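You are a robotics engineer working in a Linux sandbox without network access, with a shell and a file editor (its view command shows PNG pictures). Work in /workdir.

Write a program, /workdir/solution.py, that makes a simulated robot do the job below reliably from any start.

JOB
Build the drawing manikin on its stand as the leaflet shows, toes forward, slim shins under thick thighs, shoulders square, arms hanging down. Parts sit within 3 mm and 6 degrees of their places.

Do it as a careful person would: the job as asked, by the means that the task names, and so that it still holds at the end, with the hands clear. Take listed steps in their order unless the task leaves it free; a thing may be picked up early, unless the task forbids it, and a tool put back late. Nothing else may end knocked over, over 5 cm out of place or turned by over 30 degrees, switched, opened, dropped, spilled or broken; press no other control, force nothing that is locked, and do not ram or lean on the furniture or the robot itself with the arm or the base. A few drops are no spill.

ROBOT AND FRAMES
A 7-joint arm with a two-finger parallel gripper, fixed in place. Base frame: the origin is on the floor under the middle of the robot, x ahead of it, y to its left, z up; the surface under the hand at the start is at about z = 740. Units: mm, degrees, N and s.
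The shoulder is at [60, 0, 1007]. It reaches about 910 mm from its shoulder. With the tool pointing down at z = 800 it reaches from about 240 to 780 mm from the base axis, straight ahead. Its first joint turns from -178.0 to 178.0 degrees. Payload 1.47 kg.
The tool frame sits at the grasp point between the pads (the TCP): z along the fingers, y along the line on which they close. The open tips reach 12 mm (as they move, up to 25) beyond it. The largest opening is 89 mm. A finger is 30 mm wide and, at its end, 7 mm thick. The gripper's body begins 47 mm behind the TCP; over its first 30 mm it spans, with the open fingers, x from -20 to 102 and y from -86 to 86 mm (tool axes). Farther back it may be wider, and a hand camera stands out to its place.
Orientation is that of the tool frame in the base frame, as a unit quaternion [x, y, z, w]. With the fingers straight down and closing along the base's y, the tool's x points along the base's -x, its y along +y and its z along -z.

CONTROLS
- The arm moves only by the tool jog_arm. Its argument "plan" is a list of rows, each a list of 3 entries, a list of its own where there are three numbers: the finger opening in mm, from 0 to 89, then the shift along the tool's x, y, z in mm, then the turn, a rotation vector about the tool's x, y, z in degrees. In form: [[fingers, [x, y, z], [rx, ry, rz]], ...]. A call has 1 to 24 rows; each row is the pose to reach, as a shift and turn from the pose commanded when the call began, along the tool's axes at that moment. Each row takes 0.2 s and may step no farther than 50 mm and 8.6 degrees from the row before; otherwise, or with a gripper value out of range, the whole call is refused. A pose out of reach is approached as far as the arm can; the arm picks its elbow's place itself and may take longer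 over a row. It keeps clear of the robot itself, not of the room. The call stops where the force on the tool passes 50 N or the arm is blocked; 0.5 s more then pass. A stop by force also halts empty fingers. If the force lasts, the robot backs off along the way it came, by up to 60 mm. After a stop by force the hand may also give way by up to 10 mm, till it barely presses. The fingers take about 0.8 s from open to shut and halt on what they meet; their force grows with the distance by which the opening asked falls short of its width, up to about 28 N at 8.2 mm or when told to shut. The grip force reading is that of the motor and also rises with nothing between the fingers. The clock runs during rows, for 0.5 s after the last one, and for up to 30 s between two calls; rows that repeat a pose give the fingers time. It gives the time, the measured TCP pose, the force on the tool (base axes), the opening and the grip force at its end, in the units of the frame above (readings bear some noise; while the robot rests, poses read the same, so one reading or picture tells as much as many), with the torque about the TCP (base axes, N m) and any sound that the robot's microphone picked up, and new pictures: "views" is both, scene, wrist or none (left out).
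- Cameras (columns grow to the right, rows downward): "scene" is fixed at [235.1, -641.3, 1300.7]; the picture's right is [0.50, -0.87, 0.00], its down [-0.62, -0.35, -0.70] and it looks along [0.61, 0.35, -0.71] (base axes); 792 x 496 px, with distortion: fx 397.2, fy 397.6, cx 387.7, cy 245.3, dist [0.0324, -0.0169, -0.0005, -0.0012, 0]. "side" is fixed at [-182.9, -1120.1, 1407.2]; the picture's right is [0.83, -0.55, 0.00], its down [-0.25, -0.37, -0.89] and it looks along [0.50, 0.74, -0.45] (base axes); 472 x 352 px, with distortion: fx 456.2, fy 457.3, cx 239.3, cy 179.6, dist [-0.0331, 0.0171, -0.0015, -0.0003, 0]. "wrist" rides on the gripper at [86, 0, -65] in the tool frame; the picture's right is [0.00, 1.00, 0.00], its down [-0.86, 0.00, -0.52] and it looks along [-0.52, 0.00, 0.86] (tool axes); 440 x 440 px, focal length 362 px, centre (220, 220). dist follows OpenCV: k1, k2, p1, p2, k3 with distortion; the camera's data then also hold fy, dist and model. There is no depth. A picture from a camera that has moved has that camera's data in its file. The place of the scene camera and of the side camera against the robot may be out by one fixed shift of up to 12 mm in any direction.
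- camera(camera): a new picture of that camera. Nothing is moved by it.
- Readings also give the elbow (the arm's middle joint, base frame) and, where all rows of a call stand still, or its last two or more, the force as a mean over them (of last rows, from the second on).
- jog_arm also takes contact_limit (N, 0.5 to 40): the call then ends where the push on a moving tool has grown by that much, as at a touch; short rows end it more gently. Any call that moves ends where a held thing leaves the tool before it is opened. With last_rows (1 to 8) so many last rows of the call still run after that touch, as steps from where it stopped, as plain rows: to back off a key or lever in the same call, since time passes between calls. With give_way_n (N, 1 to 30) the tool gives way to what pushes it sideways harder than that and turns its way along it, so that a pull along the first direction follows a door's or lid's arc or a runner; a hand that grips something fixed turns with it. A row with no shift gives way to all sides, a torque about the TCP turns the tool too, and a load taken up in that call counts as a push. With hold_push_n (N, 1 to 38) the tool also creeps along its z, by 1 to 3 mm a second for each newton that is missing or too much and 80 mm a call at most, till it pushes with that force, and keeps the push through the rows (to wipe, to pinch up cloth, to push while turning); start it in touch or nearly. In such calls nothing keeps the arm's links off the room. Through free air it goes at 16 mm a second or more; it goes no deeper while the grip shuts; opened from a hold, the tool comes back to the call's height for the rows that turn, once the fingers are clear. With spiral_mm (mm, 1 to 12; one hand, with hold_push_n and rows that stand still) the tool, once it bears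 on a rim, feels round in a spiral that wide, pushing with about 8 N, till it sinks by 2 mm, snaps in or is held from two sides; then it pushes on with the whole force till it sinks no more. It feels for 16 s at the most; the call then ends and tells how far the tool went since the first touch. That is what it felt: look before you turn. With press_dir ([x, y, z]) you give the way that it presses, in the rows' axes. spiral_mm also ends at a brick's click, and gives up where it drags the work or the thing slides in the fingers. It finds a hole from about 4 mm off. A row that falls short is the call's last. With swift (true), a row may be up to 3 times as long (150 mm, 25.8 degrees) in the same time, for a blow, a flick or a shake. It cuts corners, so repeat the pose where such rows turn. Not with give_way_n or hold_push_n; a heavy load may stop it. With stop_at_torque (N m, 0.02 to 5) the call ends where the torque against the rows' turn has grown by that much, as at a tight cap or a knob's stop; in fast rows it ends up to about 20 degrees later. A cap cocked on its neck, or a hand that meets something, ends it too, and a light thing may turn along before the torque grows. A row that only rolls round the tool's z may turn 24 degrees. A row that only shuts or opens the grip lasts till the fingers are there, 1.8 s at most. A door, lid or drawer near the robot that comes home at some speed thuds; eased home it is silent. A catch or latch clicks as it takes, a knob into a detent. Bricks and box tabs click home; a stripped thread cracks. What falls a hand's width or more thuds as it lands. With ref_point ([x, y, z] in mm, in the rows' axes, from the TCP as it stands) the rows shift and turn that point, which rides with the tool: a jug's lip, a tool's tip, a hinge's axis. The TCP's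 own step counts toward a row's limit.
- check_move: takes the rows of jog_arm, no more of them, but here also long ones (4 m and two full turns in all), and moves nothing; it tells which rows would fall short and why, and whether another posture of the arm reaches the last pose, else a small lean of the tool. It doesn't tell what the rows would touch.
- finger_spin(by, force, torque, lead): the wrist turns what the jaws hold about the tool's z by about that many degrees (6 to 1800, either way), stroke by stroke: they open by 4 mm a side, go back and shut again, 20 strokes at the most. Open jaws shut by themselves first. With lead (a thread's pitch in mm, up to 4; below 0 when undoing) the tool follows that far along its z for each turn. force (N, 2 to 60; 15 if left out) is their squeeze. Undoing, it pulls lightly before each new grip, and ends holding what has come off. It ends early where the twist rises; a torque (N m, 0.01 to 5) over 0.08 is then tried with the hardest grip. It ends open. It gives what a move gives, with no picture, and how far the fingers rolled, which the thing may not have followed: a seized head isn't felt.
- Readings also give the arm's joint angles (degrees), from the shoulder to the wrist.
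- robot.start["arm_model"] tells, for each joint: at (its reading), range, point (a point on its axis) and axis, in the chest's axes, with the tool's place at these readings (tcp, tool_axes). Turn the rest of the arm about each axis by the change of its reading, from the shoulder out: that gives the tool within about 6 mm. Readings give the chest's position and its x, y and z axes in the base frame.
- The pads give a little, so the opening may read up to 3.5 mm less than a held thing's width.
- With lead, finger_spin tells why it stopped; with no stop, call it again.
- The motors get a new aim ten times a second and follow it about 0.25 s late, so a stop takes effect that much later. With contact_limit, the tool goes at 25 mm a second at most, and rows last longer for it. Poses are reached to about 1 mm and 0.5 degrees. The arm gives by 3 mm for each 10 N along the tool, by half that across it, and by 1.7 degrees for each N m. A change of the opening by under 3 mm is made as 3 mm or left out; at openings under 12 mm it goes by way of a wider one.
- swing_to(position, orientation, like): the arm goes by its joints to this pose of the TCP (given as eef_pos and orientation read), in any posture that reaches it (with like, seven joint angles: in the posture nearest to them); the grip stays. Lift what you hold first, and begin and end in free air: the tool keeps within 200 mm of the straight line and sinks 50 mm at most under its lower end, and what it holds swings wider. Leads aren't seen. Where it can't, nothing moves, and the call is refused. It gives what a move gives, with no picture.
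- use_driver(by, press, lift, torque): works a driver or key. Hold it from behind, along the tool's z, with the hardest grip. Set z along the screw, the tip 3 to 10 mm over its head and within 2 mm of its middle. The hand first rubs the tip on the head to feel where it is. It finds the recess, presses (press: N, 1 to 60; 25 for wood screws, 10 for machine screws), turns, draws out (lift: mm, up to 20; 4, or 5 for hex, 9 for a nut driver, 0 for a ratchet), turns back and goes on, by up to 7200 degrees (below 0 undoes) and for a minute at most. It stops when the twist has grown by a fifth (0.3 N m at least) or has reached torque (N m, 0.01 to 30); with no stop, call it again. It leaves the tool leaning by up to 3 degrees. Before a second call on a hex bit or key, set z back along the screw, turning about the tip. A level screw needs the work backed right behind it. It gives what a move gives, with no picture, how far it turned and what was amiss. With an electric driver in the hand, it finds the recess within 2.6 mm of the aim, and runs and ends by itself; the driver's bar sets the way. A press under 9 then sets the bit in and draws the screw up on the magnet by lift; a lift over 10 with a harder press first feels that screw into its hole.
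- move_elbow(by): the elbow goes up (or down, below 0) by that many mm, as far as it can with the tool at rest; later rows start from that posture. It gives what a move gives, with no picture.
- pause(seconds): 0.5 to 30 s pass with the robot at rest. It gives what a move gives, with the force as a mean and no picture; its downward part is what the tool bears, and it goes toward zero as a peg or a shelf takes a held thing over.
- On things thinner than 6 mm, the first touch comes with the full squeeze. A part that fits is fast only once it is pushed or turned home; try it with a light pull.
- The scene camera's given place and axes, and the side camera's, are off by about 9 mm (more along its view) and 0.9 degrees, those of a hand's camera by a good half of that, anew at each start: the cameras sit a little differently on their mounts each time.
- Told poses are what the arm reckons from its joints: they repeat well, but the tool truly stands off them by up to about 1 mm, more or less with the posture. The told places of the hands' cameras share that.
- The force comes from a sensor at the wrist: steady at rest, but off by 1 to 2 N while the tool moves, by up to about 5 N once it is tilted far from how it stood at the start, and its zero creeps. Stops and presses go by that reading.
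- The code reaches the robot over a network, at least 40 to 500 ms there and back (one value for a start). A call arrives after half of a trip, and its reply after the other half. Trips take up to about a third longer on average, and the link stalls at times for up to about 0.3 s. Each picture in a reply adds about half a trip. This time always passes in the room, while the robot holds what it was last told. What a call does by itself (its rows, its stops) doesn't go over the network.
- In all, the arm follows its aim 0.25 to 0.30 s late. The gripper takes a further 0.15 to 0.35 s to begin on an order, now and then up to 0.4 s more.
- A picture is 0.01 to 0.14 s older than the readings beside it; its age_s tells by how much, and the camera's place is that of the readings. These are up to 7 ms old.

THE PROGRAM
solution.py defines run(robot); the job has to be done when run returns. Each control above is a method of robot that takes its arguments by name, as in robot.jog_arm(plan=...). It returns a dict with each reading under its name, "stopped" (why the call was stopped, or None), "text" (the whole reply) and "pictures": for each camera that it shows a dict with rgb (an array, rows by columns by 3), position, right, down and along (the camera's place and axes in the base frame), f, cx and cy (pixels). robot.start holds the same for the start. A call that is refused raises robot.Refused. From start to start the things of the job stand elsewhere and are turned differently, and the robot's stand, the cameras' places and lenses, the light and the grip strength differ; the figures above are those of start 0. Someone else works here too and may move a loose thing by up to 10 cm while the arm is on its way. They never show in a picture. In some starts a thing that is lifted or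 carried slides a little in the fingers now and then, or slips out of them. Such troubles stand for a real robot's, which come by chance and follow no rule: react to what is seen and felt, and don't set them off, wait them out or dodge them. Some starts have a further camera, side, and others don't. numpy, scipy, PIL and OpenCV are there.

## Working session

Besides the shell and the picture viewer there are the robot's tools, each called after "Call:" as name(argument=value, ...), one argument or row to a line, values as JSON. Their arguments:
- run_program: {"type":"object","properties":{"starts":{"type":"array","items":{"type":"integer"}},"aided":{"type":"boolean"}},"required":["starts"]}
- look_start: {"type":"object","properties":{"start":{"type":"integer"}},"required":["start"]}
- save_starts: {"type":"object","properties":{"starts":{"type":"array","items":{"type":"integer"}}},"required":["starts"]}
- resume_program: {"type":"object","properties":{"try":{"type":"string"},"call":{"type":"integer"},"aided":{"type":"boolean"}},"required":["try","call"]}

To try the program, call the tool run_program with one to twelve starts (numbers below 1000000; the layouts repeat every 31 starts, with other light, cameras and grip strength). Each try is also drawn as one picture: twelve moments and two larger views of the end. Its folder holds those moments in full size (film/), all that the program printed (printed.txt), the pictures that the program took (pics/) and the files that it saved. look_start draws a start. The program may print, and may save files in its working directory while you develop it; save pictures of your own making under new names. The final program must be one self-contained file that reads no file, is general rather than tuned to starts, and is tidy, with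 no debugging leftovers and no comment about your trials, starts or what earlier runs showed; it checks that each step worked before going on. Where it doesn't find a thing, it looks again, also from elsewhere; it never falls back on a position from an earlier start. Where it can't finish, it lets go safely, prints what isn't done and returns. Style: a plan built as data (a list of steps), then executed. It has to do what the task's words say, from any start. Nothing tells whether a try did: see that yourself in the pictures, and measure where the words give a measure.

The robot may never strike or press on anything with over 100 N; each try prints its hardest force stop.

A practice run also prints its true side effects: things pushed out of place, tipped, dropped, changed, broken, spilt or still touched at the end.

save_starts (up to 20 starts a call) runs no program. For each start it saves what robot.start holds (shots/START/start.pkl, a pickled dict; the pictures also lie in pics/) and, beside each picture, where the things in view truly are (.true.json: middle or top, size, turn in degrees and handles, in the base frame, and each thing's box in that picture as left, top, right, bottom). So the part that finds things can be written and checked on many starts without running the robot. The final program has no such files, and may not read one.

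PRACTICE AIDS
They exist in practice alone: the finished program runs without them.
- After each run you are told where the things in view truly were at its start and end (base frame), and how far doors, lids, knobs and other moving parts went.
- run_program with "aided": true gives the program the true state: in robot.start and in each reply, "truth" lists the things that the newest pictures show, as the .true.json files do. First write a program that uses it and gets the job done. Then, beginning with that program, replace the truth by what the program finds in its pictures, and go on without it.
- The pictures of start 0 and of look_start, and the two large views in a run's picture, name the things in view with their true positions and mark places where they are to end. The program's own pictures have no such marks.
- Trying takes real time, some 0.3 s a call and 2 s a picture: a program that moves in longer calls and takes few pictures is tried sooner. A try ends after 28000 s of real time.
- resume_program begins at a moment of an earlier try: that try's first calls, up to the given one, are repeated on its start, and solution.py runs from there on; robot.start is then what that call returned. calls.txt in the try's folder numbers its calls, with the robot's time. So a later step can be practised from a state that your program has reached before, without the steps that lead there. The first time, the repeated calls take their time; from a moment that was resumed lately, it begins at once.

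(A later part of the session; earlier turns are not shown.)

```bash
cd /workdir/dev; cat src/4_grasps.py; cat src/5_scout.py
```

```text
# ----------------------------------------------------------------------------- grasps

# A way to hold a shape: the tool's poses in the part's frame, one for each closing direction.
# The open tool stands askew by roll; the part rights itself as the fingers close.
Way = namedtuple("Way", "cost grip opening holds roll")
# Where the tool takes or leaves a part: its pose there, and the postures from which it
# gets there along a straight line, empty and laden.
Station = namedtuple("Station", "cost pose empty laden")
Grasp = namedtuple("Grasp", "cost thing way hold pick place goal")
NO_GRASP = Grasp(np.inf, *[None] * 6)

STAND_OFF = 42.0        # how far from its pin or hole a part is held for aiming


def room_to_leave(shape):
    return 4.5 if shape.name == "arm" else 8.0


@cache
def ways_to_hold(shape):
    ways = []
    for grip in shape.grips:
        frames = shift(grip.point) @ turn(np.outer(np.subtract(grip.directions, 90), Z)) @ DOWN
        for pitch, aside, bite in product(grip.pitches, grip.asides, (1, 0.7, 0.35)):
            back = shift(aside, 0, bite * grip.bite - finger_tip(grip.width))
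            holds = frames @ turn(Y * pitch) @ back
            own = folded(carry(inv(holds[0]), shape.cloud))
            if box_distance(own, gripper_boxes(grip.width + 10)) > 2:
                cost = grip.cost + abs(aside) + 25 * (1 - bite) + 6 * (pitch < 0)
                ways += [Way(cost + 6 * abs(roll), grip, grip.width + 10, holds, about(inv(back), turn(X * roll)))
                         for roll in ([0] if shape.round or abs(pitch) > 30 else [0, 9, -9, 18, -18])]
                ways.append(Way(cost + 45, grip, grip.width + 4.5, holds, np.eye(4)))
    return ways


class Planner:
    """Chooses how to hold a part so that the arm can both take it and bring it to its goal."""

    def __init__(self, room):
        self.room, self.reach = room, room.reach

    def hover(self, poses, opening):
        """Where the empty hand stands before it goes straight to the poses."""
        back = poses @ shift(-55 * Z)
        up = Z - axis(poses, 1) * axis(poses, 1)[:, 2:]
        lift = np.maximum(CLEAR - self.room.floor_space(back, opening), 15)
        return shift(up * lift[:, None]) @ back

    def stations(self, poses, width, opening, obstacles, line):
        """The stations at the poses, which the laden hand leaves or enters along line.

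        Coming from the side, the inner finger may just brush the waist.
        """
        room, reach, line = self.room, self.reach, np.broadcast_to(line, (len(poses), 3))
        brush = 3 if norm(line[0, :2]) > 20 else 0
        stations = [Station(np.inf, pose, None, None) for pose in poses]
        gaps = np.minimum(room.gripper_space(poses, opening, obstacles) + brush,
                          5 * room.floor_space(poses, width) - 8)
        numbers = np.flatnonzero(gaps > 1)
        joints = reach.solve(poses[numbers])
        numbers, joints = (rows[np.isfinite(joints[:, 0])] for rows in (numbers, joints))
        if not len(numbers):
            return stations
        poses, gaps = poses[numbers], np.minimum(gaps[numbers], room.arm_space(joints, obstacles) - 5)
        costs, ends = reach.strain(joints), []
        for end, fingers in ((self.hover(poses, opening), opening), (shift(line[numbers]) @ poses, width)):
            posture = joints
            for share in (0.25, 0.55, 1):
                posture = reach.follow(shift(share * (origin(end) - origin(poses))) @ poses, posture)
                gaps = np.minimum(gaps, room.space(posture, fingers, obstacles) + brush)
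            ends.append(posture)
        for number, cost, gap, empty, laden in zip(numbers, costs, gaps, *ends):
            if gap > 1:
                stations[number] = Station(cost + 90 / gap, stations[number].pose, empty, laden)
        return stations

    def best(self, thing, goals, line, costs=0):
        """The cheapest grasp that brings the thing along line to one of the goals.

        The fingers had best point down; where the line is level, they must end up level.
        """
        shape, obstacles, options = thing.shape, self.room.obstacles(but=[thing]), []
        for way in ways_to_hold(shape):
            poses = thing.pose @ way.holds @ way.roll
            picks = way.cost + angle(axis(poses, 2), -Z) ** 2 / 100
            picks[self.room.floor_space(poses, way.grip.width) < 1.8] = np.inf
            slants = angle(axis(goals @ way.holds[:, None], 2), -Z)
            places = costs + (slants ** 2 / 100 if line[2] > 20
                              else np.where(np.abs(slants - 90) < 7, 0, np.inf))
            options.append(((picks + places.min(1)).min(), way, poses, picks, places))
        best = NO_GRASP
        for least, way, poses, pick_costs, place_costs in sorted(options, key=lambda o: o[0]):
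            if least + 12 >= best.cost:
                break
            width = way.grip.width
            picks = self.stations(poses, width, way.opening, obstacles, CLEAR * Z)
            pick_costs = pick_costs + [pick.cost for pick in picks]
            for i in np.argsort(pick_costs)[:1 if shape.round else None]:
                totals = pick_costs[i] + place_costs[i]
                worth = np.flatnonzero(totals < min(best.cost, totals.min() + 80))
                if len(worth):
                    places = self.stations(goals[worth] @ way.holds[i], width,
                                           width + room_to_leave(shape), obstacles, line)
                    cost, j, place = min(zip(totals[worth] + [p.cost for p in places], worth, places))
                    if cost < best.cost:
                        best = Grasp(cost, thing, way, way.holds[i], picks[i], place, goals[j])
        return best

    def arm_costs(self, figures, step):
        """The costs of bringing an arm to the figures, held from its back or from its front."""
        way = min(ways_to_hold(SHAPES["arm"]), key=lambda way: way.cost + abs(way.holds[0, 2, 2]))
        spine = carry(figures[0], np.outer(range(0, 360, 10), Z))
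        obstacles, goals = np.vstack([self.room.fixed, spine]), figures @ placed(step)
        line = axis(goals, 0) * (step.depth + STAND_OFF)
        return np.minimum([[station.cost for station in self.stations(
            goals @ hold, way.grip.width, way.grip.width, obstacles, line)] for hold in way.holds], 100)

    def stand_turn(self, stand):
        """By how much to turn the stand so that the hand can bring both arms from the side."""
        turns = np.arange(-100, 101, 5)
        figures = stand.pose @ turn(np.outer(turns, Z))
        left, right = (self.arm_costs(figures, step) for step in PLAN if step.action == "hang")
        costs = gaussian_filter1d(left + right[::-1], 1.2)
        costs = costs.min(0) + 0.1 * costs.max(0) + np.abs(turns) / 10 + 5 * (turns != 0)
        return turns[2:-2][costs[2:-2].argmin()]

    def twist(self, stand, degrees):
        """A grasp of the stand's pins with which the wrist can turn it that far."""
        obstacles = self.room.obstacles(but=[stand])
        poses = stand.pose @ turn(np.outer(np.linspace(0, degrees, 6), Z))
        for way in sorted(ways_to_hold(stand.shape), key=lambda way: way.cost + 99 * way.holds[0, 2, 2]):
            for hold in way.holds:
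                stations = self.stations(poses @ hold, way.grip.width, way.opening, obstacles, 30 * Z)
                if (max(station.cost for station in stations) < np.inf
                        and np.abs(np.diff([station.laden for station in stations], axis=0)).max() < 45):
                    return Grasp(0, stand, way, hold, stations[0], stations[-1], poses[-1])
        raise Trouble("the stand can't be turned")

    def parking(self, thing, up):
        """Poses on free spots of the board for a part that lay with up on top, and their costs."""
        room, shape = self.room, thing.shape
        spots = plane(room.board, BOARD_SIZE / 2 - 50, 25).reshape(-1, 3)
        gaps = KDTree(room.obstacles(but=[thing])[:, :2]).query(spots[:, :2])[0]
        needed = 50 + norm(shape.points - shape.centre, axis=1).max()
        spot_costs = 2 * np.maximum(needed - gaps, 0) + np.abs(norm(spots[:, :2], axis=1) - 520) / 10
        rests = [(shape.rests[0], 0), (up, 70)] + [(rest, 40) for rest in shape.rests[1:]]
        goals, costs = [], []
        for _ in range(2):
            spot = spots[spot_costs.argmin()]
            for (rest, cost), yaw, drop in product(rests, range(0, 360, 45), (0, 10)):
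                goals.append(shape.resting(rest, yaw, *spot[:2], spot[2] + drop))
                costs.append(spot_costs.min() + cost + 3 * drop)
            spot_costs[norm(spots - spot, axis=1) < 120] = np.inf
        return np.array(goals), np.array(costs)

    def park(self, thing):
        goals, costs = self.parking(thing, thing.up())
        return self.best(thing, goals, CLEAR * Z, costs)

    def next_grasp(self, figure, step, later, patience):
        """The grasp that mounts the step's part or, failing that, one that makes it easier.

        later lists the steps that are still to come; patience is the highest cost of a
        grasp that is taken without more ado. Also tells which of the two it is.
        """
        loose = [thing for thing in self.room.things if thing.home is None]
        things = [thing for thing in loose if thing.shape.name == step.part]
        if not things:
            raise Trouble(f"no {step.part} is to be seen")
        goals = figure @ placed(step) @ turn(np.outer(SHAPES[step.part].turns, Z))
        line = Z * max(step.depth + STAND_OFF, CLEAR - step.place[2])
        if step.action == "hang":
            line = axis(goals[0], 0) * (step.depth + STAND_OFF)
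            sides = [step] + [other for other in later if other.action == "hang"]
            costs = [self.arm_costs(figure[None], side)[:, 0] for side in sides]
            things = min(permutations(things), key=lambda arms: sum(
                cost[int(arm.up()[1] > 0)] for cost, arm in zip(costs, arms)))[:1]
        direct = min((self.best(thing, goals, line) for thing in things), key=lambda g: g.cost)
        if direct.cost < patience:
            return direct, True
        parked = min(map(self.park, things), key=lambda g: g.cost)
        if direct.cost < parked.cost + 60:
            return direct, True
        neighbours = [other for other in loose if 0 < norm(other.centre() - things[0].centre()) < 130]
        if parked is NO_GRASP:
            parked = min(map(self.park, neighbours), key=lambda g: g.cost, default=NO_GRASP)
        if parked is NO_GRASP:
            raise Trouble(f"the {step.part} is out of the hand's reach")
        return parked, False


# ---------------------------------------------------------------------------- looking

# Ways to vary a look that the arm can't take: bearing, slant and the factor on the distance.
LOOKS = np.array(sorted(product((0, 20, -20, 40, -40, 65, -65, 90, -90, 135, -135, 180),
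                                (0, -15, 15, -30, 30), (1, 0.85, 1.2, 1.45, 1.8)),
                        key=lambda look: abs(look[0]) / 25 + abs(look[1]) / 12 + 6 * abs(np.log(look[2]))))
# Ways in which a part may have slid and pivoted between the fingers.
SLIDES = np.array(list(product((0, 6, -6), [0], (0, 4, 8), [0], (0, 9, -9, 20, -20, 35, -35), [0])))


class Scout:
    """Points the camera and keeps the room's list of things true to what it shows.

    parts holds the mounted parts by the names of their steps; the stand's pose is the
    figure's frame.
    """

    def __init__(self, robot, hand):
        self.robot, self.hand, self.room = robot, hand, hand.room
        self.eye, self.parts, self.surveys = Eye(hand, robot.start), {}, 0

    def snap(self):
        self.hand.rest()
        reply = self.robot.camera(camera="wrist")
        log_view(self, reply)  #D
        return self.eye.view(reply["pictures"]["wrist"])

    def looks(self, point, bearings, distance, slant=31):
        """Views of the point along about these bearings, slanted from the vertical."""
        room, views = self.room, []
        obstacles = thinned(room.obstacles(), 8)
        for bearing in bearings:
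            poses = (shift(point) @ turn(np.outer(bearing + LOOKS[:, 0] + 90, Z))
                     @ turn(np.outer(180 - slant - LOOKS[:, 1], X))
                     @ shift(np.outer(-distance * LOOKS[:, 2], Z)) @ inv(self.eye.mount()))
            poses = poses[room.floor_space(poses, self.hand.width) > CLEAR]
            for some in np.split(poses, (12, 60)):
                joints = room.reach.solve(some)
                free = joints[room.space(joints, self.hand.width, obstacles) > 30]
                if len(free):
                    self.hand.travel(free[0])
                    views.append(self.snap())
                    break
        return views

    def sweep(self, places):
        """Views of these places on and around the board, along it in both directions."""
        board, views = self.room.board, []
        if carry(inv(board), origin(self.hand.pose))[0] > 0:
            places = places[::-1]
        for row, bearing in ((places, 0), (places[::-1], 180)):
            for u, v in row:
                views += self.looks(carry(board, u * X + v * Y), [heading(axis(board, 0)) + bearing], 400)
        return views

    # The figure

    def figure(self):
        return list(self.parts.values())

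    def figure_views(self):
        height = max(carry(thing.home, thing.shape.points)[:, 2].max() for thing in self.figure())
        point = self.room.stand.point(Z * height / 2)
        return self.looks(point, heading(point) + np.array([-120, -40, 40, 120]),
                          max(230, 60 + 0.85 * height), 27 + height / 12)

    def fit_figure(self, views, stand_too=False, leans=None):
        """Fits the mounted parts, starting from their places; each may sit loosely on the last."""
        stand, things = self.room.stand, self.figure()
        for thing in things[1:]:
            thing.pose = stand.pose @ thing.home
        if leans is not None:
            self.eye.search(views, things[1:], stand.pose, leans)
        guesses = [Guess(things, stand.pose, STANDING)] if stand_too else []
        for number, thing in list(enumerate(things))[1:]:
            guesses.append(Guess([thing], thing.pose, (0.4, 0.4, 0.5, 1.5, 1.5, 4)))
            if thing.shape is not things[number - 1].shape and thing.shape.name != "arm":
                frame = stand.pose @ shift(0, 0, origin(thing.home)[2])
                guesses.append(Guess(things[number:], frame, (0.5, 0.5, 0.2, 0.7, 0.7, 0.7)))
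        self.eye.fit(views, guesses, WIDE)

    def misfit(self, thing):
        """How far, in mm and degrees, a mounted part is from its place."""
        error = inv(self.room.stand.pose @ thing.home) @ thing.pose
        turned = angle(axis(error, 2), Z) if thing.shape.round else norm(turn_vector(error))
        return norm(carry(error, thing.shape.centre) - thing.shape.centre), turned

    def fit_load(self, view):
        """Fits the part in the fingers, where it may have slid or pivoted, and masks it."""
        hand, eye, thing = self.hand, self.eye, self.hand.load[0]
        frame = hand.pose @ shift(0, 0, finger_tip(hand.width) - 8)

        def support_from(slide, pivot=4):
            thing.pose = about(frame, motion(slide)) @ hand.pose @ hand.gripped
            eye.fit([view], [Guess([thing], frame, (2, 0.5, 0.4, 1, pivot, 2))], WIDE, shake=0.01)
            return thing.support - 0.5 * norm(slide[:3]) - 0.2 * norm(slide[3:])

        unmoved = support_from(np.zeros(6), 0.6)
        if thing.match < 0.7 and support_from(max(SLIDES, key=support_from)) < unmoved + 15:
            support_from(np.zeros(6), 0.6)
        if thing.shape.name == "arm":
            eye.search([view], [thing], thing.pose, turn(np.outer(np.arange(-21, 22, 1.5), Z)))
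            eye.fit([view], [Guess([thing], thing.pose, (0.01,) * 5 + (5,))], FINE, shake=0.01)
        note("load", thing.shape.name, vec(inv(frame) @ thing.pose @ inv(hand.pose @ hand.gripped) @ frame), thing.match, thing.marks, thing.support)  #D
        hand.load = (thing, inv(hand.pose) @ thing.pose)
        view.blocked |= grown(view.silhouette(thing), 4)
        return view

    # Taking stock

    def find_board(self):
        """Finds the board roughly in the first pictures, or in more from farther round."""
        pictures = [self.robot.start["pictures"][camera] for camera in ("scene", "wrist")]
        for swing in (50, -100, 0):
            board = self.eye.find_board([View(picture) for picture in pictures],
                                        shift(450, 0, TABLE_Z + BOARD_THICKNESS),
                                        np.array([900, 900]), 10, range(0, 180, 2))
            if board is not None:
                return board
            self.hand.swing(self.hand.joints + swing * np.eye(7)[0])
            pictures += [self.robot.camera(camera=camera)["pictures"][camera] for camera in ("scene", "wrist")]
        raise Trouble("the board is not to be seen")

    def find_stand(self, views):
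        """Finds the stand with what it bears; returns closer views of it."""
        room, eye = self.room, self.eye
        patches = eye.footprints(views, WALNUT)
        if not patches or len(patches[0]) < 400:
            raise Trouble("the stand is not to be seen")
        place = shift(*patches[0].mean(0)[:2], origin(room.board)[2])
        if room.stand is None:
            room.stand = self.parts["stand"] = Thing(SHAPES["stand"], place)
            room.stand.home = np.eye(4)
        stand, things = room.stand, self.figure()
        room.things = list(things)
        moved = shift(origin(place - stand.pose)) if norm(origin(place - stand.pose)) > 12 else np.eye(4)
        for thing in things:
            thing.pose = moved @ thing.pose
        close = self.figure_views()
        guess = Guess(things, stand.pose, STANDING)
        eye.fit(views + close, [guess], WIDE, calibrate=not self.surveys)
        eye.search(close, things, stand.pose, turn(np.outer(range(0, 180 if len(things) == 1 else 360, 3), Z)))
        eye.fit(views + close, [guess._replace(frame=stand.pose)], FINE, calibrate=not self.surveys)
        if stand.match < 0.5:
            raise Trouble("the stand is not to be made out")
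        return close

    def find_mounted(self, views):
        """Lists as mounted the parts that the views show in their places."""
        stand, known = self.room.stand, self.parts
        self.parts = {"stand": stand}
        for step in PLAN:
            if step.part and all(name in self.parts for name in step.on):
                thing = known.get(step.name) or Thing(SHAPES[step.part], None)
                thing.home = placed(step) if thing.home is None else thing.home
                thing.pose = stand.pose @ thing.home
                note("filled", step.name, self.eye.filled(views, thing))  #D
                if self.eye.filled(views, thing) > (0.7 if step.name in known else 0.9):
                    self.parts[step.name] = thing
        self.room.things = self.figure()
        self.fit_figure(views, stand_too=True)

    def missing(self):
        return (Counter(SHAPES[step.part] for step in PLAN if step.part)
                - Counter(thing.shape for thing in self.room.things))

    def find_loose(self, views, closer, margin):
        """Adds the loose parts that are still missing; closer takes more views of each patch."""
        room, eye, found = self.room, self.eye, []
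        patches = eye.footprints(views, WOOD, room.things, margin)
        for patch in [patch for patch in patches if norm(patch.mean(0)[:2]) < 900][:16]:
            if not self.missing():
                break
            points = [patch.mean(0)]
            if closer:
                views += self.looks(points[0], heading(points[0]) + np.array([-70, 0, 70]), 240)
                along = (patch - points[0]) @ np.linalg.svd(patch - points[0], full_matrices=False)[2][0]
                points += [patch[along > 0].mean(0), patch[along <= 0].mean(0)]
            thing = max((eye.identify(views, point, list(self.missing())) for point in points), key=eye.credit)
            note("patch", len(patch), thing.shape.name, thing.centre(), thing.up(), eye.credit(thing), thing.match)  #D
            found.append(thing)
            if closer and eye.credit(thing) > 0.55:
                room.things.append(thing)
        for thing in sorted(found, key=eye.credit, reverse=True):
            if not closer and eye.credit(thing) > 0.72 and thing.shape in self.missing():
                room.things.append(thing)

    def take_stock(self):
        """Finds the board, the figure as far as it stands, and the loose parts."""
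        room, eye = self.room, self.eye
        if room.board is None:
            room.set_board(self.find_board())
        views = self.sweep([(u + 40 * (self.surveys % 3), 0) for u in range(-400, 321, 180)])
        eye.learn_colours(views)
        close = self.find_stand(views)
        views += close
        for view in views:
            eye.adjust(view)
        if not self.surveys:
            board = eye.find_board(views, room.board, np.array([600, 300]), 2.5, np.arange(-5, 5.1, 0.5))
            room.set_board(room.board if board is None else board)
            eye.learn_colours(views)
        self.find_mounted(close)
        self.find_loose(views, False, 150)
        if self.missing():
            self.find_loose(views, True, 150)
        if self.missing():
            views += self.sweep([(-620, 0), (-400, 260), (-300, -260), (0, -260), (300, -260), (400, 260), (620, 0)])
            self.find_loose(views, True, 330)
        loose = [thing for thing in room.things if thing.home is None]
        if not self.surveys:
            guesses = [Guess(self.figure(), room.stand.pose, STANDING)]
            eye.fit(views, guesses + [eye.freedom(thing) for thing in loose], calibrate=True)
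        for thing in loose:
            if thing.shape.round and thing.up()[2] < 0.995:
                thing.pose = thing.pose @ turn(Z * (heading(thing.up()) + 90))
        room.studs = eye.find_studs(views)
        self.surveys += 1
        note("stock", vec(eye.error), origin(room.board), vec(room.stand.pose), [s.name for s in self.missing()], list(self.parts))  #D
```

```bash
cd /workdir/dev; cat src/6_builder.py; cat devtail.py; cat tail2.py; cat build.py
```

```text
# --------------------------------------------------------------------------- building

# Where to feel for a pin, around the place at which it was seen; x is the camera's bearing.
PECKS = np.vstack([np.zeros((2, 3))] + [carry(turn(np.outer(turns, Z)), X * radius) for radius, turns in (
    (1.5, (0, 180, 60, 240, 120, 300)), (2.9, (0, 180, 36, 216, 144, 324, 72, 252, 108, 288)))])


class Builder:
    """The plan's actions. way_out leads from where the hand works into free air."""

    def __init__(self, robot):
        self.room = Room(Reach(robot.start))
        self.hand, self.planner = Hand(robot, self.room), Planner(self.room)
        self.scout = Scout(robot, self.hand)
        self.done, self.way_out, self.lay_with = set(), 0 * Z, Z

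    def steps_left(self):
        return [step for step in PLAN if step.name not in (self.scout.parts if step.part else self.done)]

    # Handling

    def take(self, grasp, lift=CLEAR):
        """Looks at the part once more, grips it and lifts it."""
        hand, eye, thing, way = self.hand, self.scout.eye, grasp.thing, grasp.way
        hand.grip(way.opening)
        hand.travel(grasp.pick.empty)
        view, before = self.scout.snap(), thing.centre()
        eye.fit([view], [eye.freedom(thing)])
        note("take", thing.shape.name, grasp.cost, way.cost, vec(grasp.hold), thing.centre() - before, thing.match, thing.support)  #D
        if thing.match < 0.55 or norm(thing.centre() - before) > 6:
            raise Trouble(f"the {thing.shape.name} is not where it was")
        if eye.stray_wood(view, thing.centre(), 90):
            raise Trouble(f"something new lies by the {thing.shape.name}")
        pose = thing.pose @ grasp.hold @ way.roll
        pose = shift(Z * max(2 - self.room.floor_space(pose[None], way.grip.width)[0], 0)) @ pose
        self.way_out, self.lay_with = origin(hand.pose - pose), thing.up()
        hand.move(shift(unit(self.way_out) * 80) @ pose)
        hand.move(pose, step=6, touch=5)
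        self.close_on(grasp, way.roll)
        self.way_out = Z * CLEAR
        hand.move(shift(Z * lift) @ hand.aim, step=15)
        self.way_out = Z * (CLEAR - lift)

    def close_on(self, grasp, roll):
        """Closes the fingers, which centre the part between them and right it by roll."""
        hand, thing, way = self.hand, grasp.thing, grasp.way
        hand.grip(0)
        note("width", hand.width, origin(hand.pose - hand.aim))  #D
        if not -4 < hand.width - way.grip.width < 2.5:
            hand.grip(way.opening)
            raise Trouble(f"the fingers missed the {thing.shape.name}")
        held = roll @ inv(hand.pose) @ thing.pose
        hand.gripped = shift(-Y * carry(held, way.grip.point)[1]) @ held
        hand.load = (thing, hand.gripped)

    def leave(self):
        """Opens the fingers and draws back."""
        hand, thing = self.hand, self.hand.load[0]
        hand.load = None
        hand.grip(min(hand.width + room_to_leave(thing.shape), 89))
        hover = self.planner.hover(hand.aim[None], hand.opening)[0]
        self.way_out = origin(hover - hand.aim)
        hand.move(hand.aim @ shift(-15 * Z), step=2.5)
        hand.glide(hover, step=15)
        self.way_out = 0 * Z

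    def set_down(self, goal):
        """Lowers the part in the fingers to the goal, or until it touches, and lets go."""
        hand = self.hand
        pose = goal @ inv(hand.load[1])
        self.way_out = Z * CLEAR
        hand.glide(shift(Z * min(20, origin(hand.aim - pose)[2])) @ pose, step=20, touch=6)
        hand.glide(shift(-3 * Z) @ pose, step=1.5, touch=3)
        self.leave()

    def fetch(self, step):
        """Brings the step's part before its place, if need be by way of a better spot."""
        later = self.steps_left()[1:]
        for patience in (130, 250, np.inf, np.inf):
            grasp, direct = self.planner.next_grasp(self.room.stand.pose, step, later, patience)
            self.take(grasp)
            self.hand.travel(grasp.place.laden)
            if direct:
                return grasp
            self.scout.fit_load(self.scout.snap())
            self.set_down(grasp.goal)
            self.scout.eye.fit([self.scout.snap()], [self.scout.eye.freedom(grasp.thing)], WIDE)
        raise Trouble(f"there is no good grip on the {step.part}")

    def sight(self, grasp, step, offsets):
        """Measures the part in the fingers and the figure from beside the place, and returns."""
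        hand, room, scout, views = self.hand, self.room, self.scout, []
        pose = room.reach.forward(grasp.place.laden[None])[0]
        joints = room.reach.follow(pose @ shift(offsets), grasp.place.laden)
        free = joints[room.space(joints, hand.width, room.obstacles(but=[grasp.thing]), hand.load) > 12]
        for posture in [*free[:2], grasp.place.laden]:
            hand.travel(posture)
            views.append(scout.fit_load(scout.snap()))
        scout.fit_figure(views, stand_too=step.on == ["stand"])
        note("sight", len(views), [(name, vec(inv(room.stand.pose @ scout.parts[name].home) @ scout.parts[name].pose), scout.parts[name].match, scout.parts[name].support) for name in step.on])  #D
        if grasp.thing.support < 0 or norm(turn_vector(hand.load[1] @ grasp.hold)) > 25:
            raise Trouble(f"the {step.part} sits badly in the fingers")
        if any(scout.parts[name].match < 0.4 for name in step.on):
            raise Trouble("the figure is not as it was left")

    def finish(self, step, grasp):
        """Lets go of a mounted part and checks that it stays."""
        scout, thing = self.scout, grasp.thing
        thing.home = inv(self.room.stand.pose) @ grasp.goal
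        scout.parts[step.name] = thing
        self.leave()
        scout.fit_figure([scout.snap()])
        note("after", step.name, vec(inv(self.room.stand.pose @ thing.home) @ thing.pose), scout.misfit(thing), thing.match, thing.support)  #D
        if thing.match < 0.4:
            raise Trouble(f"the {step.name} did not stay in its place")

    def give_up(self):
        """Puts down what is in the fingers; if there is no other way, just where the hand is."""
        try:
            self.free_hand(None)
        except Trouble:
            if self.hand.load:
                self.hand.glide(shift(-500 * Z) @ self.hand.aim, step=5, touch=4)
                self.leave()

    # The plan's actions

    def free_hand(self, step):
        """Backs out and puts down what is still in the fingers after a trouble."""
        hand, room = self.hand, self.room
        if hand.load:
            thing, held = hand.load
            hand.load = None
            hand.grip(0)
            if hand.width > 2.5:
                hand.load = (thing, held)
            else:
                room.things.remove(thing)
        hand.glide(shift(self.way_out) @ hand.aim, step=5)
        self.way_out = 0 * Z
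        if hand.load:
            self.scout.fit_load(self.scout.snap())
            goals, costs = self.planner.parking(thing, self.lay_with)
            poses = goals @ inv(hand.load[1])
            places = self.planner.stations(poses, hand.width, hand.width + 8, room.obstacles(but=[thing]), Z * CLEAR)
            costs += [place.cost for place in places] + angle(axis(poses, 2), -Z) ** 2 / 100
            if costs.min() == np.inf:
                raise Trouble(f"there is no place to put the {thing.shape.name} down")
            hand.travel(places[costs.argmin()].laden)
            self.set_down(goals[costs.argmin()])

    def take_stock(self, step):
        self.scout.take_stock()

    def set_stand(self, step):
        """Turns the stand, if need be, to where the hand can reach both shoulders."""
        stand = self.room.stand
        if len(self.scout.parts) > 1:
            return
        degrees = self.planner.stand_turn(stand)
        note("turn", degrees)  #D
        if degrees:
            grasp = self.planner.twist(stand, degrees)
            self.take(grasp, lift=3)
            self.hand.move(about(stand.pose, turn(Z * degrees)) @ self.hand.aim)
            self.set_down(shift(-3 * Z) @ level(stand.pose))
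            stand.pose = shift(0, 0, origin(grasp.goal - stand.pose)[2]) @ level(stand.pose)
            self.scout.fit_figure(self.scout.figure_views(), stand_too=True)
            note("stand", vec(inv(grasp.goal) @ stand.pose), stand.match, stand.marks)  #D
            if stand.match < 0.5 or norm(turn_vector(inv(grasp.goal) @ stand.pose)) > 8:
                raise Trouble("the stand did not turn with the hand")
        if axis(stand.pose, 1) @ origin(stand.pose) < 0:
            stand.pose = stand.pose @ turn(Z * 180)

    def stack(self, step):
        """Lowers a part over the pin, or the two pins, below it."""
        hand = self.hand
        grasp = self.fetch(step)
        home = inv(self.room.stand.pose) @ grasp.goal
        for pecks in (PECKS[:8], PECKS, PECKS):
            self.sight(grasp, step, np.outer((55, -55, 35, -35), Y))
            grasp = grasp._replace(goal=self.room.stand.pose @ home)
            self.way_out = Z * (step.depth + STAND_OFF)
            if self.feel_for_pin(self.over_pins(step, grasp.goal), pecks) and self.seat(step, grasp):
                return self.finish(step, grasp)
            hand.move(shift(Z * origin(grasp.place.pose + shift(self.way_out) - hand.aim)[2]) @ hand.aim, step=6)
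            self.way_out = 0 * Z
        raise Trouble(f"the {step.name} does not go on its pin")

    def over_pins(self, step, goal):
        """The pose in which the part's holes meet the tips of the pins as they were seen."""
        owners = [self.scout.parts[name] for name in step.on]
        tips = np.array([min(map(owner.point, owner.shape.tips), key=lambda tip: norm(tip - origin(goal)))
                         for owner in owners])
        twist = wrap(heading(tips[0] - tips[-1]) - heading(axis(goal, 0)), 180) if len(tips) > 1 else 0
        note("pins", tips.mean(0) - origin(goal), twist)  #D
        return shift(tips.mean(0) - origin(goal)) @ goal @ turn(Z * twist)

    def feel_for_pin(self, entry, pecks):
        """Dips the part at one spot after the other until it sinks over the pin.

        The camera can't tell well how far off the part is; the first touch does.
        """
        hand = self.hand
        pose = entry @ inv(hand.load[1])
        ray = origin(entry - pose @ self.scout.eye.mount())
        hand.move(shift(12 * Z) @ pose, step=15)
        for number, offset in enumerate(carry(turn(Z * heading(ray)), pecks)):
            if not hand.glide(shift(offset + 2.5 * Z) @ pose, step=3, touch=3):
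                hand.glide(shift(offset - 6.5 * Z) @ pose, step=0.75, touch=3)
            height = origin(hand.pose - pose)[2]
            note("peck", pecks[number][:2], origin(hand.pose - pose) @ turn(Z * heading(ray))[:3, :3])  #D
            if height < -4.5:
                return True
            hand.move(shift(Z * max(2.5 - height, 2.5)) @ hand.aim)
            if number == 0:
                pose = shift(ray / min(ray[2], -norm(ray) / 2) * np.clip(height, -1.5, 6)) @ pose
        return False

    def seat(self, step, grasp):
        """Pushes the part down its pin; tells whether it is on it.

        A part that binds is never pulled back, for it would lift the figure. Where the pin
        has come through a short part, it hides it, and the depth alone tells.
        """
        hand, thing, goal = self.hand, grasp.thing, grasp.goal
        for force in (4, 6, 9, 14):
            beside = origin(thing.pose - goal) * (1, 1, 0)
            self.push(shift(beside / 2) @ goal, (0, 0, -5), 1.2, touch=force)
            note("seat", force, vec(inv(goal) @ thing.pose))  #D
            if not -1.5 < origin(thing.pose - goal)[2] < step.depth - thing.shape.points[:, 2].max():
                self.scout.fit_load(self.scout.snap())
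            error = inv(goal) @ thing.pose
            note("seated", vec(error))  #D
            if norm(origin(error)[:2]) > 4 or angle(axis(error, 2), Z) > 9:
                return False
            if origin(error)[2] < 2:
                return True
            if force > 4:
                self.regrip(step, grasp)
        self.leave()
        raise Trouble(f"the {step.name} binds on its pin")

    def regrip(self, step, grasp):
        """Lets the part settle on its pin, and takes it anew."""
        hand, eye, thing = self.hand, self.scout.eye, grasp.thing
        hand.load = None
        hand.grip(hand.width + 8)
        self.way_out = origin(self.planner.hover(hand.aim[None], hand.opening)[0] - hand.aim)
        view, thing.pose = self.scout.snap(), grasp.goal
        eye.search([view], [thing], grasp.goal, shift(np.outer(np.arange(0, step.depth, 0.7), Z)))
        eye.fit([view], [Guess([thing], thing.pose, (0.7, 0.7, 2, 0.1, 0.1, 10))], WIDE)
        note("regrip", vec(inv(grasp.goal) @ thing.pose), thing.match)  #D
        if thing.match < 0.4:
            raise Trouble(f"the {step.name} did not stay on its pin")
        hand.move(thing.pose @ grasp.hold, step=3, touch=4)
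        self.close_on(grasp, np.eye(4))

    def hang(self, step):
        """Brings an arm's pin into the shoulder's hole.

        The figure yields to the pin without a force to feel. So the pin leans on the chest
        above the hole and slides down until it is caught; then it is worked in.
        """
        hand = self.hand
        grasp = self.fetch(step)
        goal = grasp.goal
        for sideways in ((0, 1.8, -1.8), (0, 1.5, -1.5, 3, -3, 4.5, -4.5)):
            self.sight(grasp, step, np.array([(25, 0, -20), (0, 0, -35)]))
            chest = self.scout.parts["chest"]
            mouth = min(chest.point(SHOULDER * [(1, 1, 1), (-1, 1, 1)]), key=lambda p: norm(p - origin(goal)))
            entry = shift(mouth - carry(goal, ARM_PIN)) @ goal
            note("mouth", origin(inv(goal) @ entry))  #D
            self.way_out = axis(goal, 0) * (step.depth + STAND_OFF)
            for across in sideways:
                self.push(entry, (8, across, 4), 8)
                self.push(entry, (-9, across, 4), 2)
                caught = self.push(entry, (-9, across, -3), 0.3, touch=1.5)
                note("sweep", across, caught, origin(inv(entry) @ grasp.thing.pose))  #D
                if caught and self.pin_depth(grasp) > 3:
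                    return self.work_in(step, grasp)
                self.push(entry, (8, across, -1), 2.5)
            self.push(entry, (STAND_OFF, 0, 0), 10)
            self.way_out = 0 * Z
        raise Trouble(f"the {step.name} does not find its hole")

    def push(self, frame, offset, step, touch=None):
        """Moves the part in the fingers to the offset from the frame; tells if it was stopped."""
        return self.hand.glide(frame @ shift(offset) @ inv(self.hand.load[1]), step, touch)

    def pin_depth(self, grasp):
        """How deep the pin of the arm in the fingers is in the chest, which may lean away."""
        scout, side = self.scout, axis(inv(self.room.stand.pose) @ grasp.goal, 0)
        view = scout.fit_load(scout.snap())
        scout.fit_figure([view], leans=turn(np.outer(np.arange(-0.6, 4, 0.25), np.cross(side, Z))))
        tip = carry(inv(scout.parts["chest"].pose), grasp.thing.point(ARM_PIN))
        note("depth", tip, scout.parts["chest"].match, vec(inv(self.room.stand.pose @ scout.parts["chest"].home) @ scout.parts["chest"].pose))  #D
        return SHOULDER[0] - abs(tip[0])

    def work_in(self, step, grasp):
        """Pushes the caught pin home; a little weight on it after each push frees it to slide."""
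        level_with_hole = shift(Z * (origin(grasp.thing.pose - grasp.goal)[2] + 1.4)) @ grasp.goal
        for pushes in ((0, 3, 5), (5, 8), (8, 11)):
            for past in pushes:
                self.push(level_with_hole, (-past, 0, 0), 1.5)
                self.push(level_with_hole, (-past, 0, -2), 0.25, touch=1)
            self.push(level_with_hole, (0, 0, -0.5), 1.5)
            if self.pin_depth(grasp) > step.depth - 1:
                return self.finish(step, grasp)
        raise Trouble(f"the {step.name} does not go home")

    def inspect(self, step):
        """Looks at the figure from all round."""
        scout = self.scout
        views = scout.figure_views()
        scout.find_mounted(views)
        for name, thing in scout.parts.items():
            note("final", name, vec(inv(self.room.stand.pose @ thing.home) @ thing.pose), scout.misfit(thing), thing.match)  #D


def run(robot):
    """Does the plan's steps in order; after a trouble it starts over with what is left."""
    builder, failures = Builder(robot), Counter()
    begin(builder)  #D
    while steps := builder.steps_left():
        step = steps[0]
        note("STEP", step.name)  #D
        try:
            getattr(builder, step.action)(step)
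            builder.done.add(step.name)
        except (Trouble, robot.Refused) as trouble:
            print(f"{step.name}: {trouble}")
            note("TROUBLE", trouble)  #D
            builder.done.clear()
            failures[step.name] += 1
            if failures[step.name] == TRIES:
                builder.give_up()
                print("Not done:", ", ".join(left.name for left in steps if left.part) or step.name)
                return
    print("The manikin is built.")


import pickle, time, os, sys, traceback
np.set_printoptions(precision=2, suppress=True, linewidth=220)
T0, NV, B = time.time(), [0], []
def vec(T): return np.r_[origin(T), turn_vector(T)]
def fmt(x):
    if isinstance(x, (float, np.floating)): return "%.2f" % x
    if isinstance(x, (list, tuple)): return "(" + " ".join(map(fmt, x)) + ")"
    return str(x)
def note(*a):
    with open("notes.txt", "a") as f: print("%4d %3d" % (time.time() - T0, NV[0]), *map(fmt, a), file=f)
def begin(b): B.append(b); pickle.dump(dict(b.hand.robot.start), open("start.pkl", "wb"))
def log_view(s, reply):
    NV[0] += 1; h, e, r = s.hand, s.eye, s.room
    names = {id(t): n for n, t in s.parts.items()}
    d = dict(gripped=h.gripped, aim=h.aim, opening=h.opening, pic=reply["pictures"]["wrist"], truth=reply.get("truth"), pose=h.pose, joints=h.joints, width=h.width, error=e.error, white=e.white, vividness=e.vividness, board=r.board, studs=r.studs,
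             things=[(t.shape.name, t.pose, t.home, names.get(id(t)), bool(h.load and h.load[0] is t)) for t in r.things])
    os.makedirs("v", exist_ok=True); pickle.dump(d, open("v/%03d.pkl" % NV[0], "wb"))
TRIES = 3
import os,sys,re
src=''.join(open('/workdir/dev/src/'+f).read() for f in sorted(os.listdir('/workdir/dev/src')) if f.endswith('.py'))
if 'final' in sys.argv: src=''.join(l for l in src.splitlines(True) if not l.rstrip().endswith('#D'))
else: src='import os; os.environ["OMP_NUM_THREADS"]=os.environ["OPENBLAS_NUM_THREADS"]="1"\n'*0+src+open('/workdir/dev/devtail.py').read()+(open(sys.argv[1]).read() if len(sys.argv)>1 else '')
compile(src,'s','exec'); open('/workdir/solution.py','w').write(src); print(len(src.splitlines()),'lines')
```

```bash
cd /workdir/dev; cat rv.py; cat resume.py; cat tmp/f1.py; cat vis.py; cat rep.py; cat bench.py; cat tmp/b1.py; ls tmp runs ../runs 2>/dev/null | head -150
```

```text
from vis import *
import vis,glob
def fmt(x):
    if isinstance(x, (float, np.floating)): return "%.2f" % x
    if isinstance(x, (list, tuple)): return "(" + " ".join(map(fmt, x)) + ")"
    return str(x)
vis.note=lambda *a:print(*map(fmt,a)); vis.vec=vec=lambda T:np.r_[origin(T),turn_vector(T)]
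def rd(run): return run if '/' in run else glob.glob(f'/workdir/runs/{run.replace("_","_start")}')[0]
def state(run,n):
    d=rd(run); st=pickle.load(open(d+'/start.pkl','rb')); D=pickle.load(open(d+'/v/%03d.pkl'%n,'rb'))
    b=Builder(type('R',(),dict(start=st))); r,h,s=b.room,b.hand,b.scout; e=s.eye
    r.set_board(D['board']); r.studs=D['studs']; e.error,e.white,e.vividness=D['error'],D['white'],D['vividness']; h.pose=h.aim=D['pose']; h.joints=D['joints']; h.width=D['width']; P={}
    for name,pose,home,step,held in D['things']:
        t=Thing(SHAPES[name],pose); t.home=home; r.things.append(t)
        if step: P[step]=t
        if held: h.load=(t,inv(h.pose)@t.pose); h.gripped=D.get("gripped",h.load[1])
    s.parts={p.name:P[p.name] for p in PLAN if p.name in P}; r.stand=P.get('stand'); b.truth=D['truth']
    return b,e.view(D['pic'])
def getview(b,run,n):
    D=pickle.load(open(rd(run)+'/v/%03d.pkl'%n,'rb')); b.hand.width=D["width"]; b.hand.pose=D["pose"]; return b.scout.eye.view(D['pic'])
def tr(run,n,names=None):
    D=pickle.load(open(rd(run)+'/v/%03d.pkl'%n,'rb')); return [(t['name'][8:],t['centre'],t['yaw'],t['tilt']) for t in D['truth'] or [] if not names or t['name'][8:] in names]
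if __name__=='__main__':
    ims=[]
    for n in map(int,sys.argv[2:]):
        b,v=state(sys.argv[1],n); im=np.ascontiguousarray(draw(b.scout.eye,v,b.room.things,S=2 if len(sys.argv)<7 else 1)); cv2.putText(im,str(n),(5,20),0,.7,(255,0,0),2); ims.append(im)
    mont(ims,2 if len(ims)<5 else 4)
# usage: python resume.py RUN VIEW body.py  -> builds solution.py that restores the state logged at VIEW; prints the call number
import sys,glob,pickle,base64,zlib,os,subprocess
run,n=sys.argv[1],int(sys.argv[2]); d=glob.glob(f'/workdir/runs/{run.replace("_","_start")}')[0]
st=pickle.load(open(d+'/start.pkl','rb')); D=pickle.load(open(d+'/v/%03d.pkl'%n,'rb'))
import numpy as np
st={k:v for k,v in st.items() if k not in('truth','text')}; st['pictures']={'wrist':dict(st['pictures']['wrist'],rgb=np.zeros((440,440,3),np.uint8))}
D.pop('pic'); D.pop('truth')
blob=base64.b64encode(zlib.compress(pickle.dumps((st,D)))).decode()
tail=f'''
import base64, zlib
def restore(robot):
    st, D = pickle.loads(zlib.decompress(base64.b64decode("{blob}")))
    robot.start = st
    b = Builder(robot); r, h, s = b.room, b.hand, b.scout; e = s.eye; begin(b)
    r.set_board(D['board']); r.studs = D['studs']; e.error, e.white, e.vividness = D['error'], D['white'], D['vividness']; P = {{}}
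    h.aim = None; h.rest(); h.opening = D.get('opening', min(h.width, 89))
    if D.get('aim') is not None: h.aim = D['aim']
    for name, pose, home, step, held in D['things']:
        t = Thing(SHAPES[name], pose); t.home = home; r.things.append(t)
        if step: P[step] = t
        if held: h.load = (t, inv(h.pose) @ t.pose); h.gripped = D['gripped']; h.opening = 0
    s.parts = {{p.name: P[p.name] for p in PLAN if p.name in P}}; r.stand = P.get('stand'); s.surveys = 1; b.done = {{"free hand", "overview", "stand"}}
    return b
'''+open(sys.argv[3]).read()
open('/tmp/tail.py','w').write(tail); subprocess.run([sys.executable,'/workdir/dev/build.py','/tmp/tail.py'])
cams=[l.split()[0] for l in open(d+'/calls.txt') if l.strip().endswith('camera')]
print('try',os.path.basename(d),'call',cams[n-1])
import sys; sys.path.insert(0,'/workdir/dev')
from bench import *
S=[state(run,n) for run,ns in [('029_0',(84,86,91)),('029_6',(97,99,104,106,130,158)),('029_9',(93,95)),('029_4',(82,84,113)),('029_5',(93,95))] for n in ns]
sh=SHAPES['arm']; base=sh.pieces[:-2]
for r,z,L in eval(sys.argv[1]):
    sh.pieces=base+pin(9.5,L,r,shift(0,0,z)@turn(-90*Y)); Y_=[];M=[]
    for b,v in S:
        t=b.hand.load[0]; bl=v.blocked.copy(); b.scout.fit_load(v); v.blocked=bl
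        g=min((g for g in b.truth if 'arm' in g['name']),key=lambda g:norm(g['centre']-mid(t)))
        Y_.append(wrap(heading(axis(t.pose,0))-g['yaw'])*np.sign(axis(b.hand.load[1],0)[1])); M.append(t.marks)
    print(r,z,L,np.round(Y_,1),'rms %.1f marks %.2f'%(np.std(Y_)**2+np.mean(Y_)**2,np.mean(M)),flush=True)
import sys,time,pickle,os
src=''.join(open('/workdir/dev/src/'+f).read() for f in sorted(os.listdir('/workdir/dev/src')) if f[0] in '123456')
for a,b in getattr(sys,'PATCH',[]): assert a in src,a; src=src.replace(a,b)
open(f'/tmp/m{os.getpid()}.py','w').write(src); exec(compile(src,f'/tmp/m{os.getpid()}.py','exec'))
from mont import mont
np.set_printoptions(precision=2,suppress=True,linewidth=200)
def load(path):
    D=pickle.load(open(path,'rb')); st=D['start']; room=Room(Reach(st)); hand=Hand(type('R',(),dict(start=st)),room); eye=Eye(hand,st)
    return D,room,hand,eye
def truths(L):
    T={}
    for l in L:
        for t in l['truth'] or []: T[tuple(t['centre'])]=dict(t,name=t['name'][8:])
    return list(T.values())
def draw(eye,view,things,S=2,reach=3,box=None):
    im=cv2.resize(np.clip(view.rgb,0,255).astype(np.uint8),None,fx=S,fy=S,interpolation=cv2.INTER_CUBIC)
    c,_=cv2.findContours(cv2.resize(np.uint8(view.blocked),None,fx=S,fy=S,interpolation=cv2.INTER_NEAREST),cv2.RETR_LIST,cv2.CHAIN_APPROX_NONE); cv2.drawContours(im,c,-1,(0,120,255),1); P=[]
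    for t,o in eye._outlines(view,things,eye._others(view,things)):
        e=eye._edges(view,o,reach); P.append(o.pixels)
        for p,m in zip(o.pixels,e): cv2.circle(im,tuple(np.int32((p+.5)*S)),1 if S>2 else 0,(0,255,255) if abs(m)<1.3 else (255,0,255) if np.isfinite(m) else (255,0,0),-1)
    if box and P:
        c=(np.vstack(P).min(0)+np.vstack(P).max(0))/2*S; im=cv2.getRectSubPix(im,(box,box),tuple(c))
    return im[::-1,::-1]
def rep(f,*pairs):
    f='/workdir/dev/src/'+[n for n in __import__('os').listdir('/workdir/dev/src') if n.startswith(str(f))][0]
    s=open(f).read()
    for a,b in zip(pairs[::2],pairs[1::2]):
        assert s.count(a)==1,(f,s.count(a),a); s=s.replace(a,b)
    open(f,'w').write(s)
def between(f,a,b,new):
    f='/workdir/dev/src/'+[n for n in __import__('os').listdir('/workdir/dev/src') if n.startswith(str(f))][0]
    s=open(f).read(); assert s.count(a)==1,(s.count(a),a); i=s.index(a); j=s.index(b,i+1) if b else len(s)
    open(f,'w').write(s[:i]+new+s[j:])
import sys; sys.path.insert(0,'/workdir/dev')
from rv import *
import collections
vis.note=lambda *a:None
def mid(t): return t.point(t.shape.box[0].mean(0))
def err(t,T):
    c=[np.array(g['centre']) for g in T if g['name'][8:]==t.shape.name]
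    return min((mid(t)-x for x in c),key=norm) if c else np.full(3,np.nan)
def stock(run):
    d=rd(run); st=pickle.load(open(d+'/start.pkl','rb')); b=Builder(type('R',(),dict(start=st))); s=b.scout; n=[0]; T=list(st['truth'])
    def looks(point,bearings,*a):
        out=[]
        for _ in bearings:
            if n[0]<14: n[0]+=1; out.append(getview(b,run,n[0])); T.extend(pickle.load(open(d+'/v/%03d.pkl'%n[0],'rb'))['truth'])
        return out
    s.looks=looks; t0=time.time(); s.take_stock()
    print(run,'missing',[x.name for x in s.missing()],'err %.2f'%np.mean([norm(err(t,T)[:2]) for t in b.room.things]),'max %.1f'%max(norm(err(t,T)[:2]) for t in b.room.things),'match %.2f min %.2f'%(np.mean([t.match for t in b.room.things]),min(t.match for t in b.room.things)),vec(s.eye.error),'%.0fs'%(time.time()-t0),flush=True)
def loads(runs,step=1):
    R=collections.defaultdict(list)
    for run in runs:
        for f in sorted(glob.glob(rd(run)+'/v/*.pkl'))[14::step]:
            n=int(f[-7:-4]); D=pickle.load(open(f,'rb'))
            if not any(t[4] for t in D['things']): continue
            b,v=state(run,n); t=b.hand.load[0]; b.scout.fit_load(v); e=err(t,b.truth)@b.hand.pose[:3,:3]
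            R[t.shape.name].append([t.match,t.marks,*e,*vec(b.hand.load[1]@inv(b.hand.gripped))[3:]])
    for k,r in R.items(): r=np.array(r); print('%-10s'%k,len(r),'mean',np.nanmean(r,0),'sd',np.nanstd(r,0),'low',(r[:,0]<.7).sum())
if __name__=='__main__':
    runs=['029_0','029_2','029_4','029_5','029_6','029_9']
    if 's' in sys.argv[1]:
        for r in runs: stock(r)
    if 'l' in sys.argv[1]: loads(runs,2)
def run(robot):
    b = restore(robot); h = b.hand
    A = np.array([-15.84,-18.51,0,140.78,-108.92,-15.9,59.24]); C = np.array([-20.58,-27.31,0,136.24,-4.85,56.71,17.97])
    def go(name, q, like=True):
        goal = b.room.reach.forward(q[None])[0][0]; o = Rotation.from_matrix(goal[:3,:3]).as_quat()
        try:
            r = robot.swing_to(position=origin(goal).tolist(), orientation=o.tolist(), **(dict(like=q.tolist()) if like else {}))
            note(name, 'ok', q, np.array(r['joint angles']), r['time']); return True
        except robot.Refused as e:
            note(name, 'refused', q, e); return False
    for s in (0.22, 0.3, 0.4, 0.5, 0.75, 1, 0.5, 0.3, 0.22, 0): go('share %.2f' % s, A + s*(C-A))
    for d in ((0,0,0,0,0,25,0),(0,0,0,0,35,0,0),(-25,0,0,0,0,0,0),(25,0,0,0,0,0,0),(0,-20,0,0,0,0,0),(0,0,0,0,0,0,-60)):
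        if go('delta', A + d): go('back', A)
    h.aim = None; h.rest()
    for s in (0.15, 0.3, 0.5, 0.75, 1):
        short = h.glide(b.room.reach.forward((A + s*(C-A))[None])[0][0]); note('jog', s, short, h.joints)
    go('A', A); go('C', C)
../runs:
003_start4
005_start0
006_start0
007_start0
008_start0
009_start0
010_start0
011_start0
012_start0
013_start0
014_start0
015_start0
016_start0
017_start0
018_start0
019_start0
019_start4
020_start1
020_start13
020_start21
020_start3
020_start30
020_start4
020_start8
020_start9
021_start0
022_start0
022_start2
023_start0
023_start2
023_start5
023_start6
024_start5
025_start0
026_start0
026_start2
026_start5
026_start6
027_start0
028_start0
029_start0
029_start2
029_start4
029_start5
029_start6
029_start9

tmp:
b1.py
e1.py
f1.py
f2.py
init.py
init1.pkl
init13.pkl
init21.pkl
init3.pkl
init30.pkl
init4.pkl
init8.pkl
init9.pkl
lay.py
lay2.py
survey.py
t1.py
t2.py
t3.py
t4.py
t5.py
t6.py
t7.py
```

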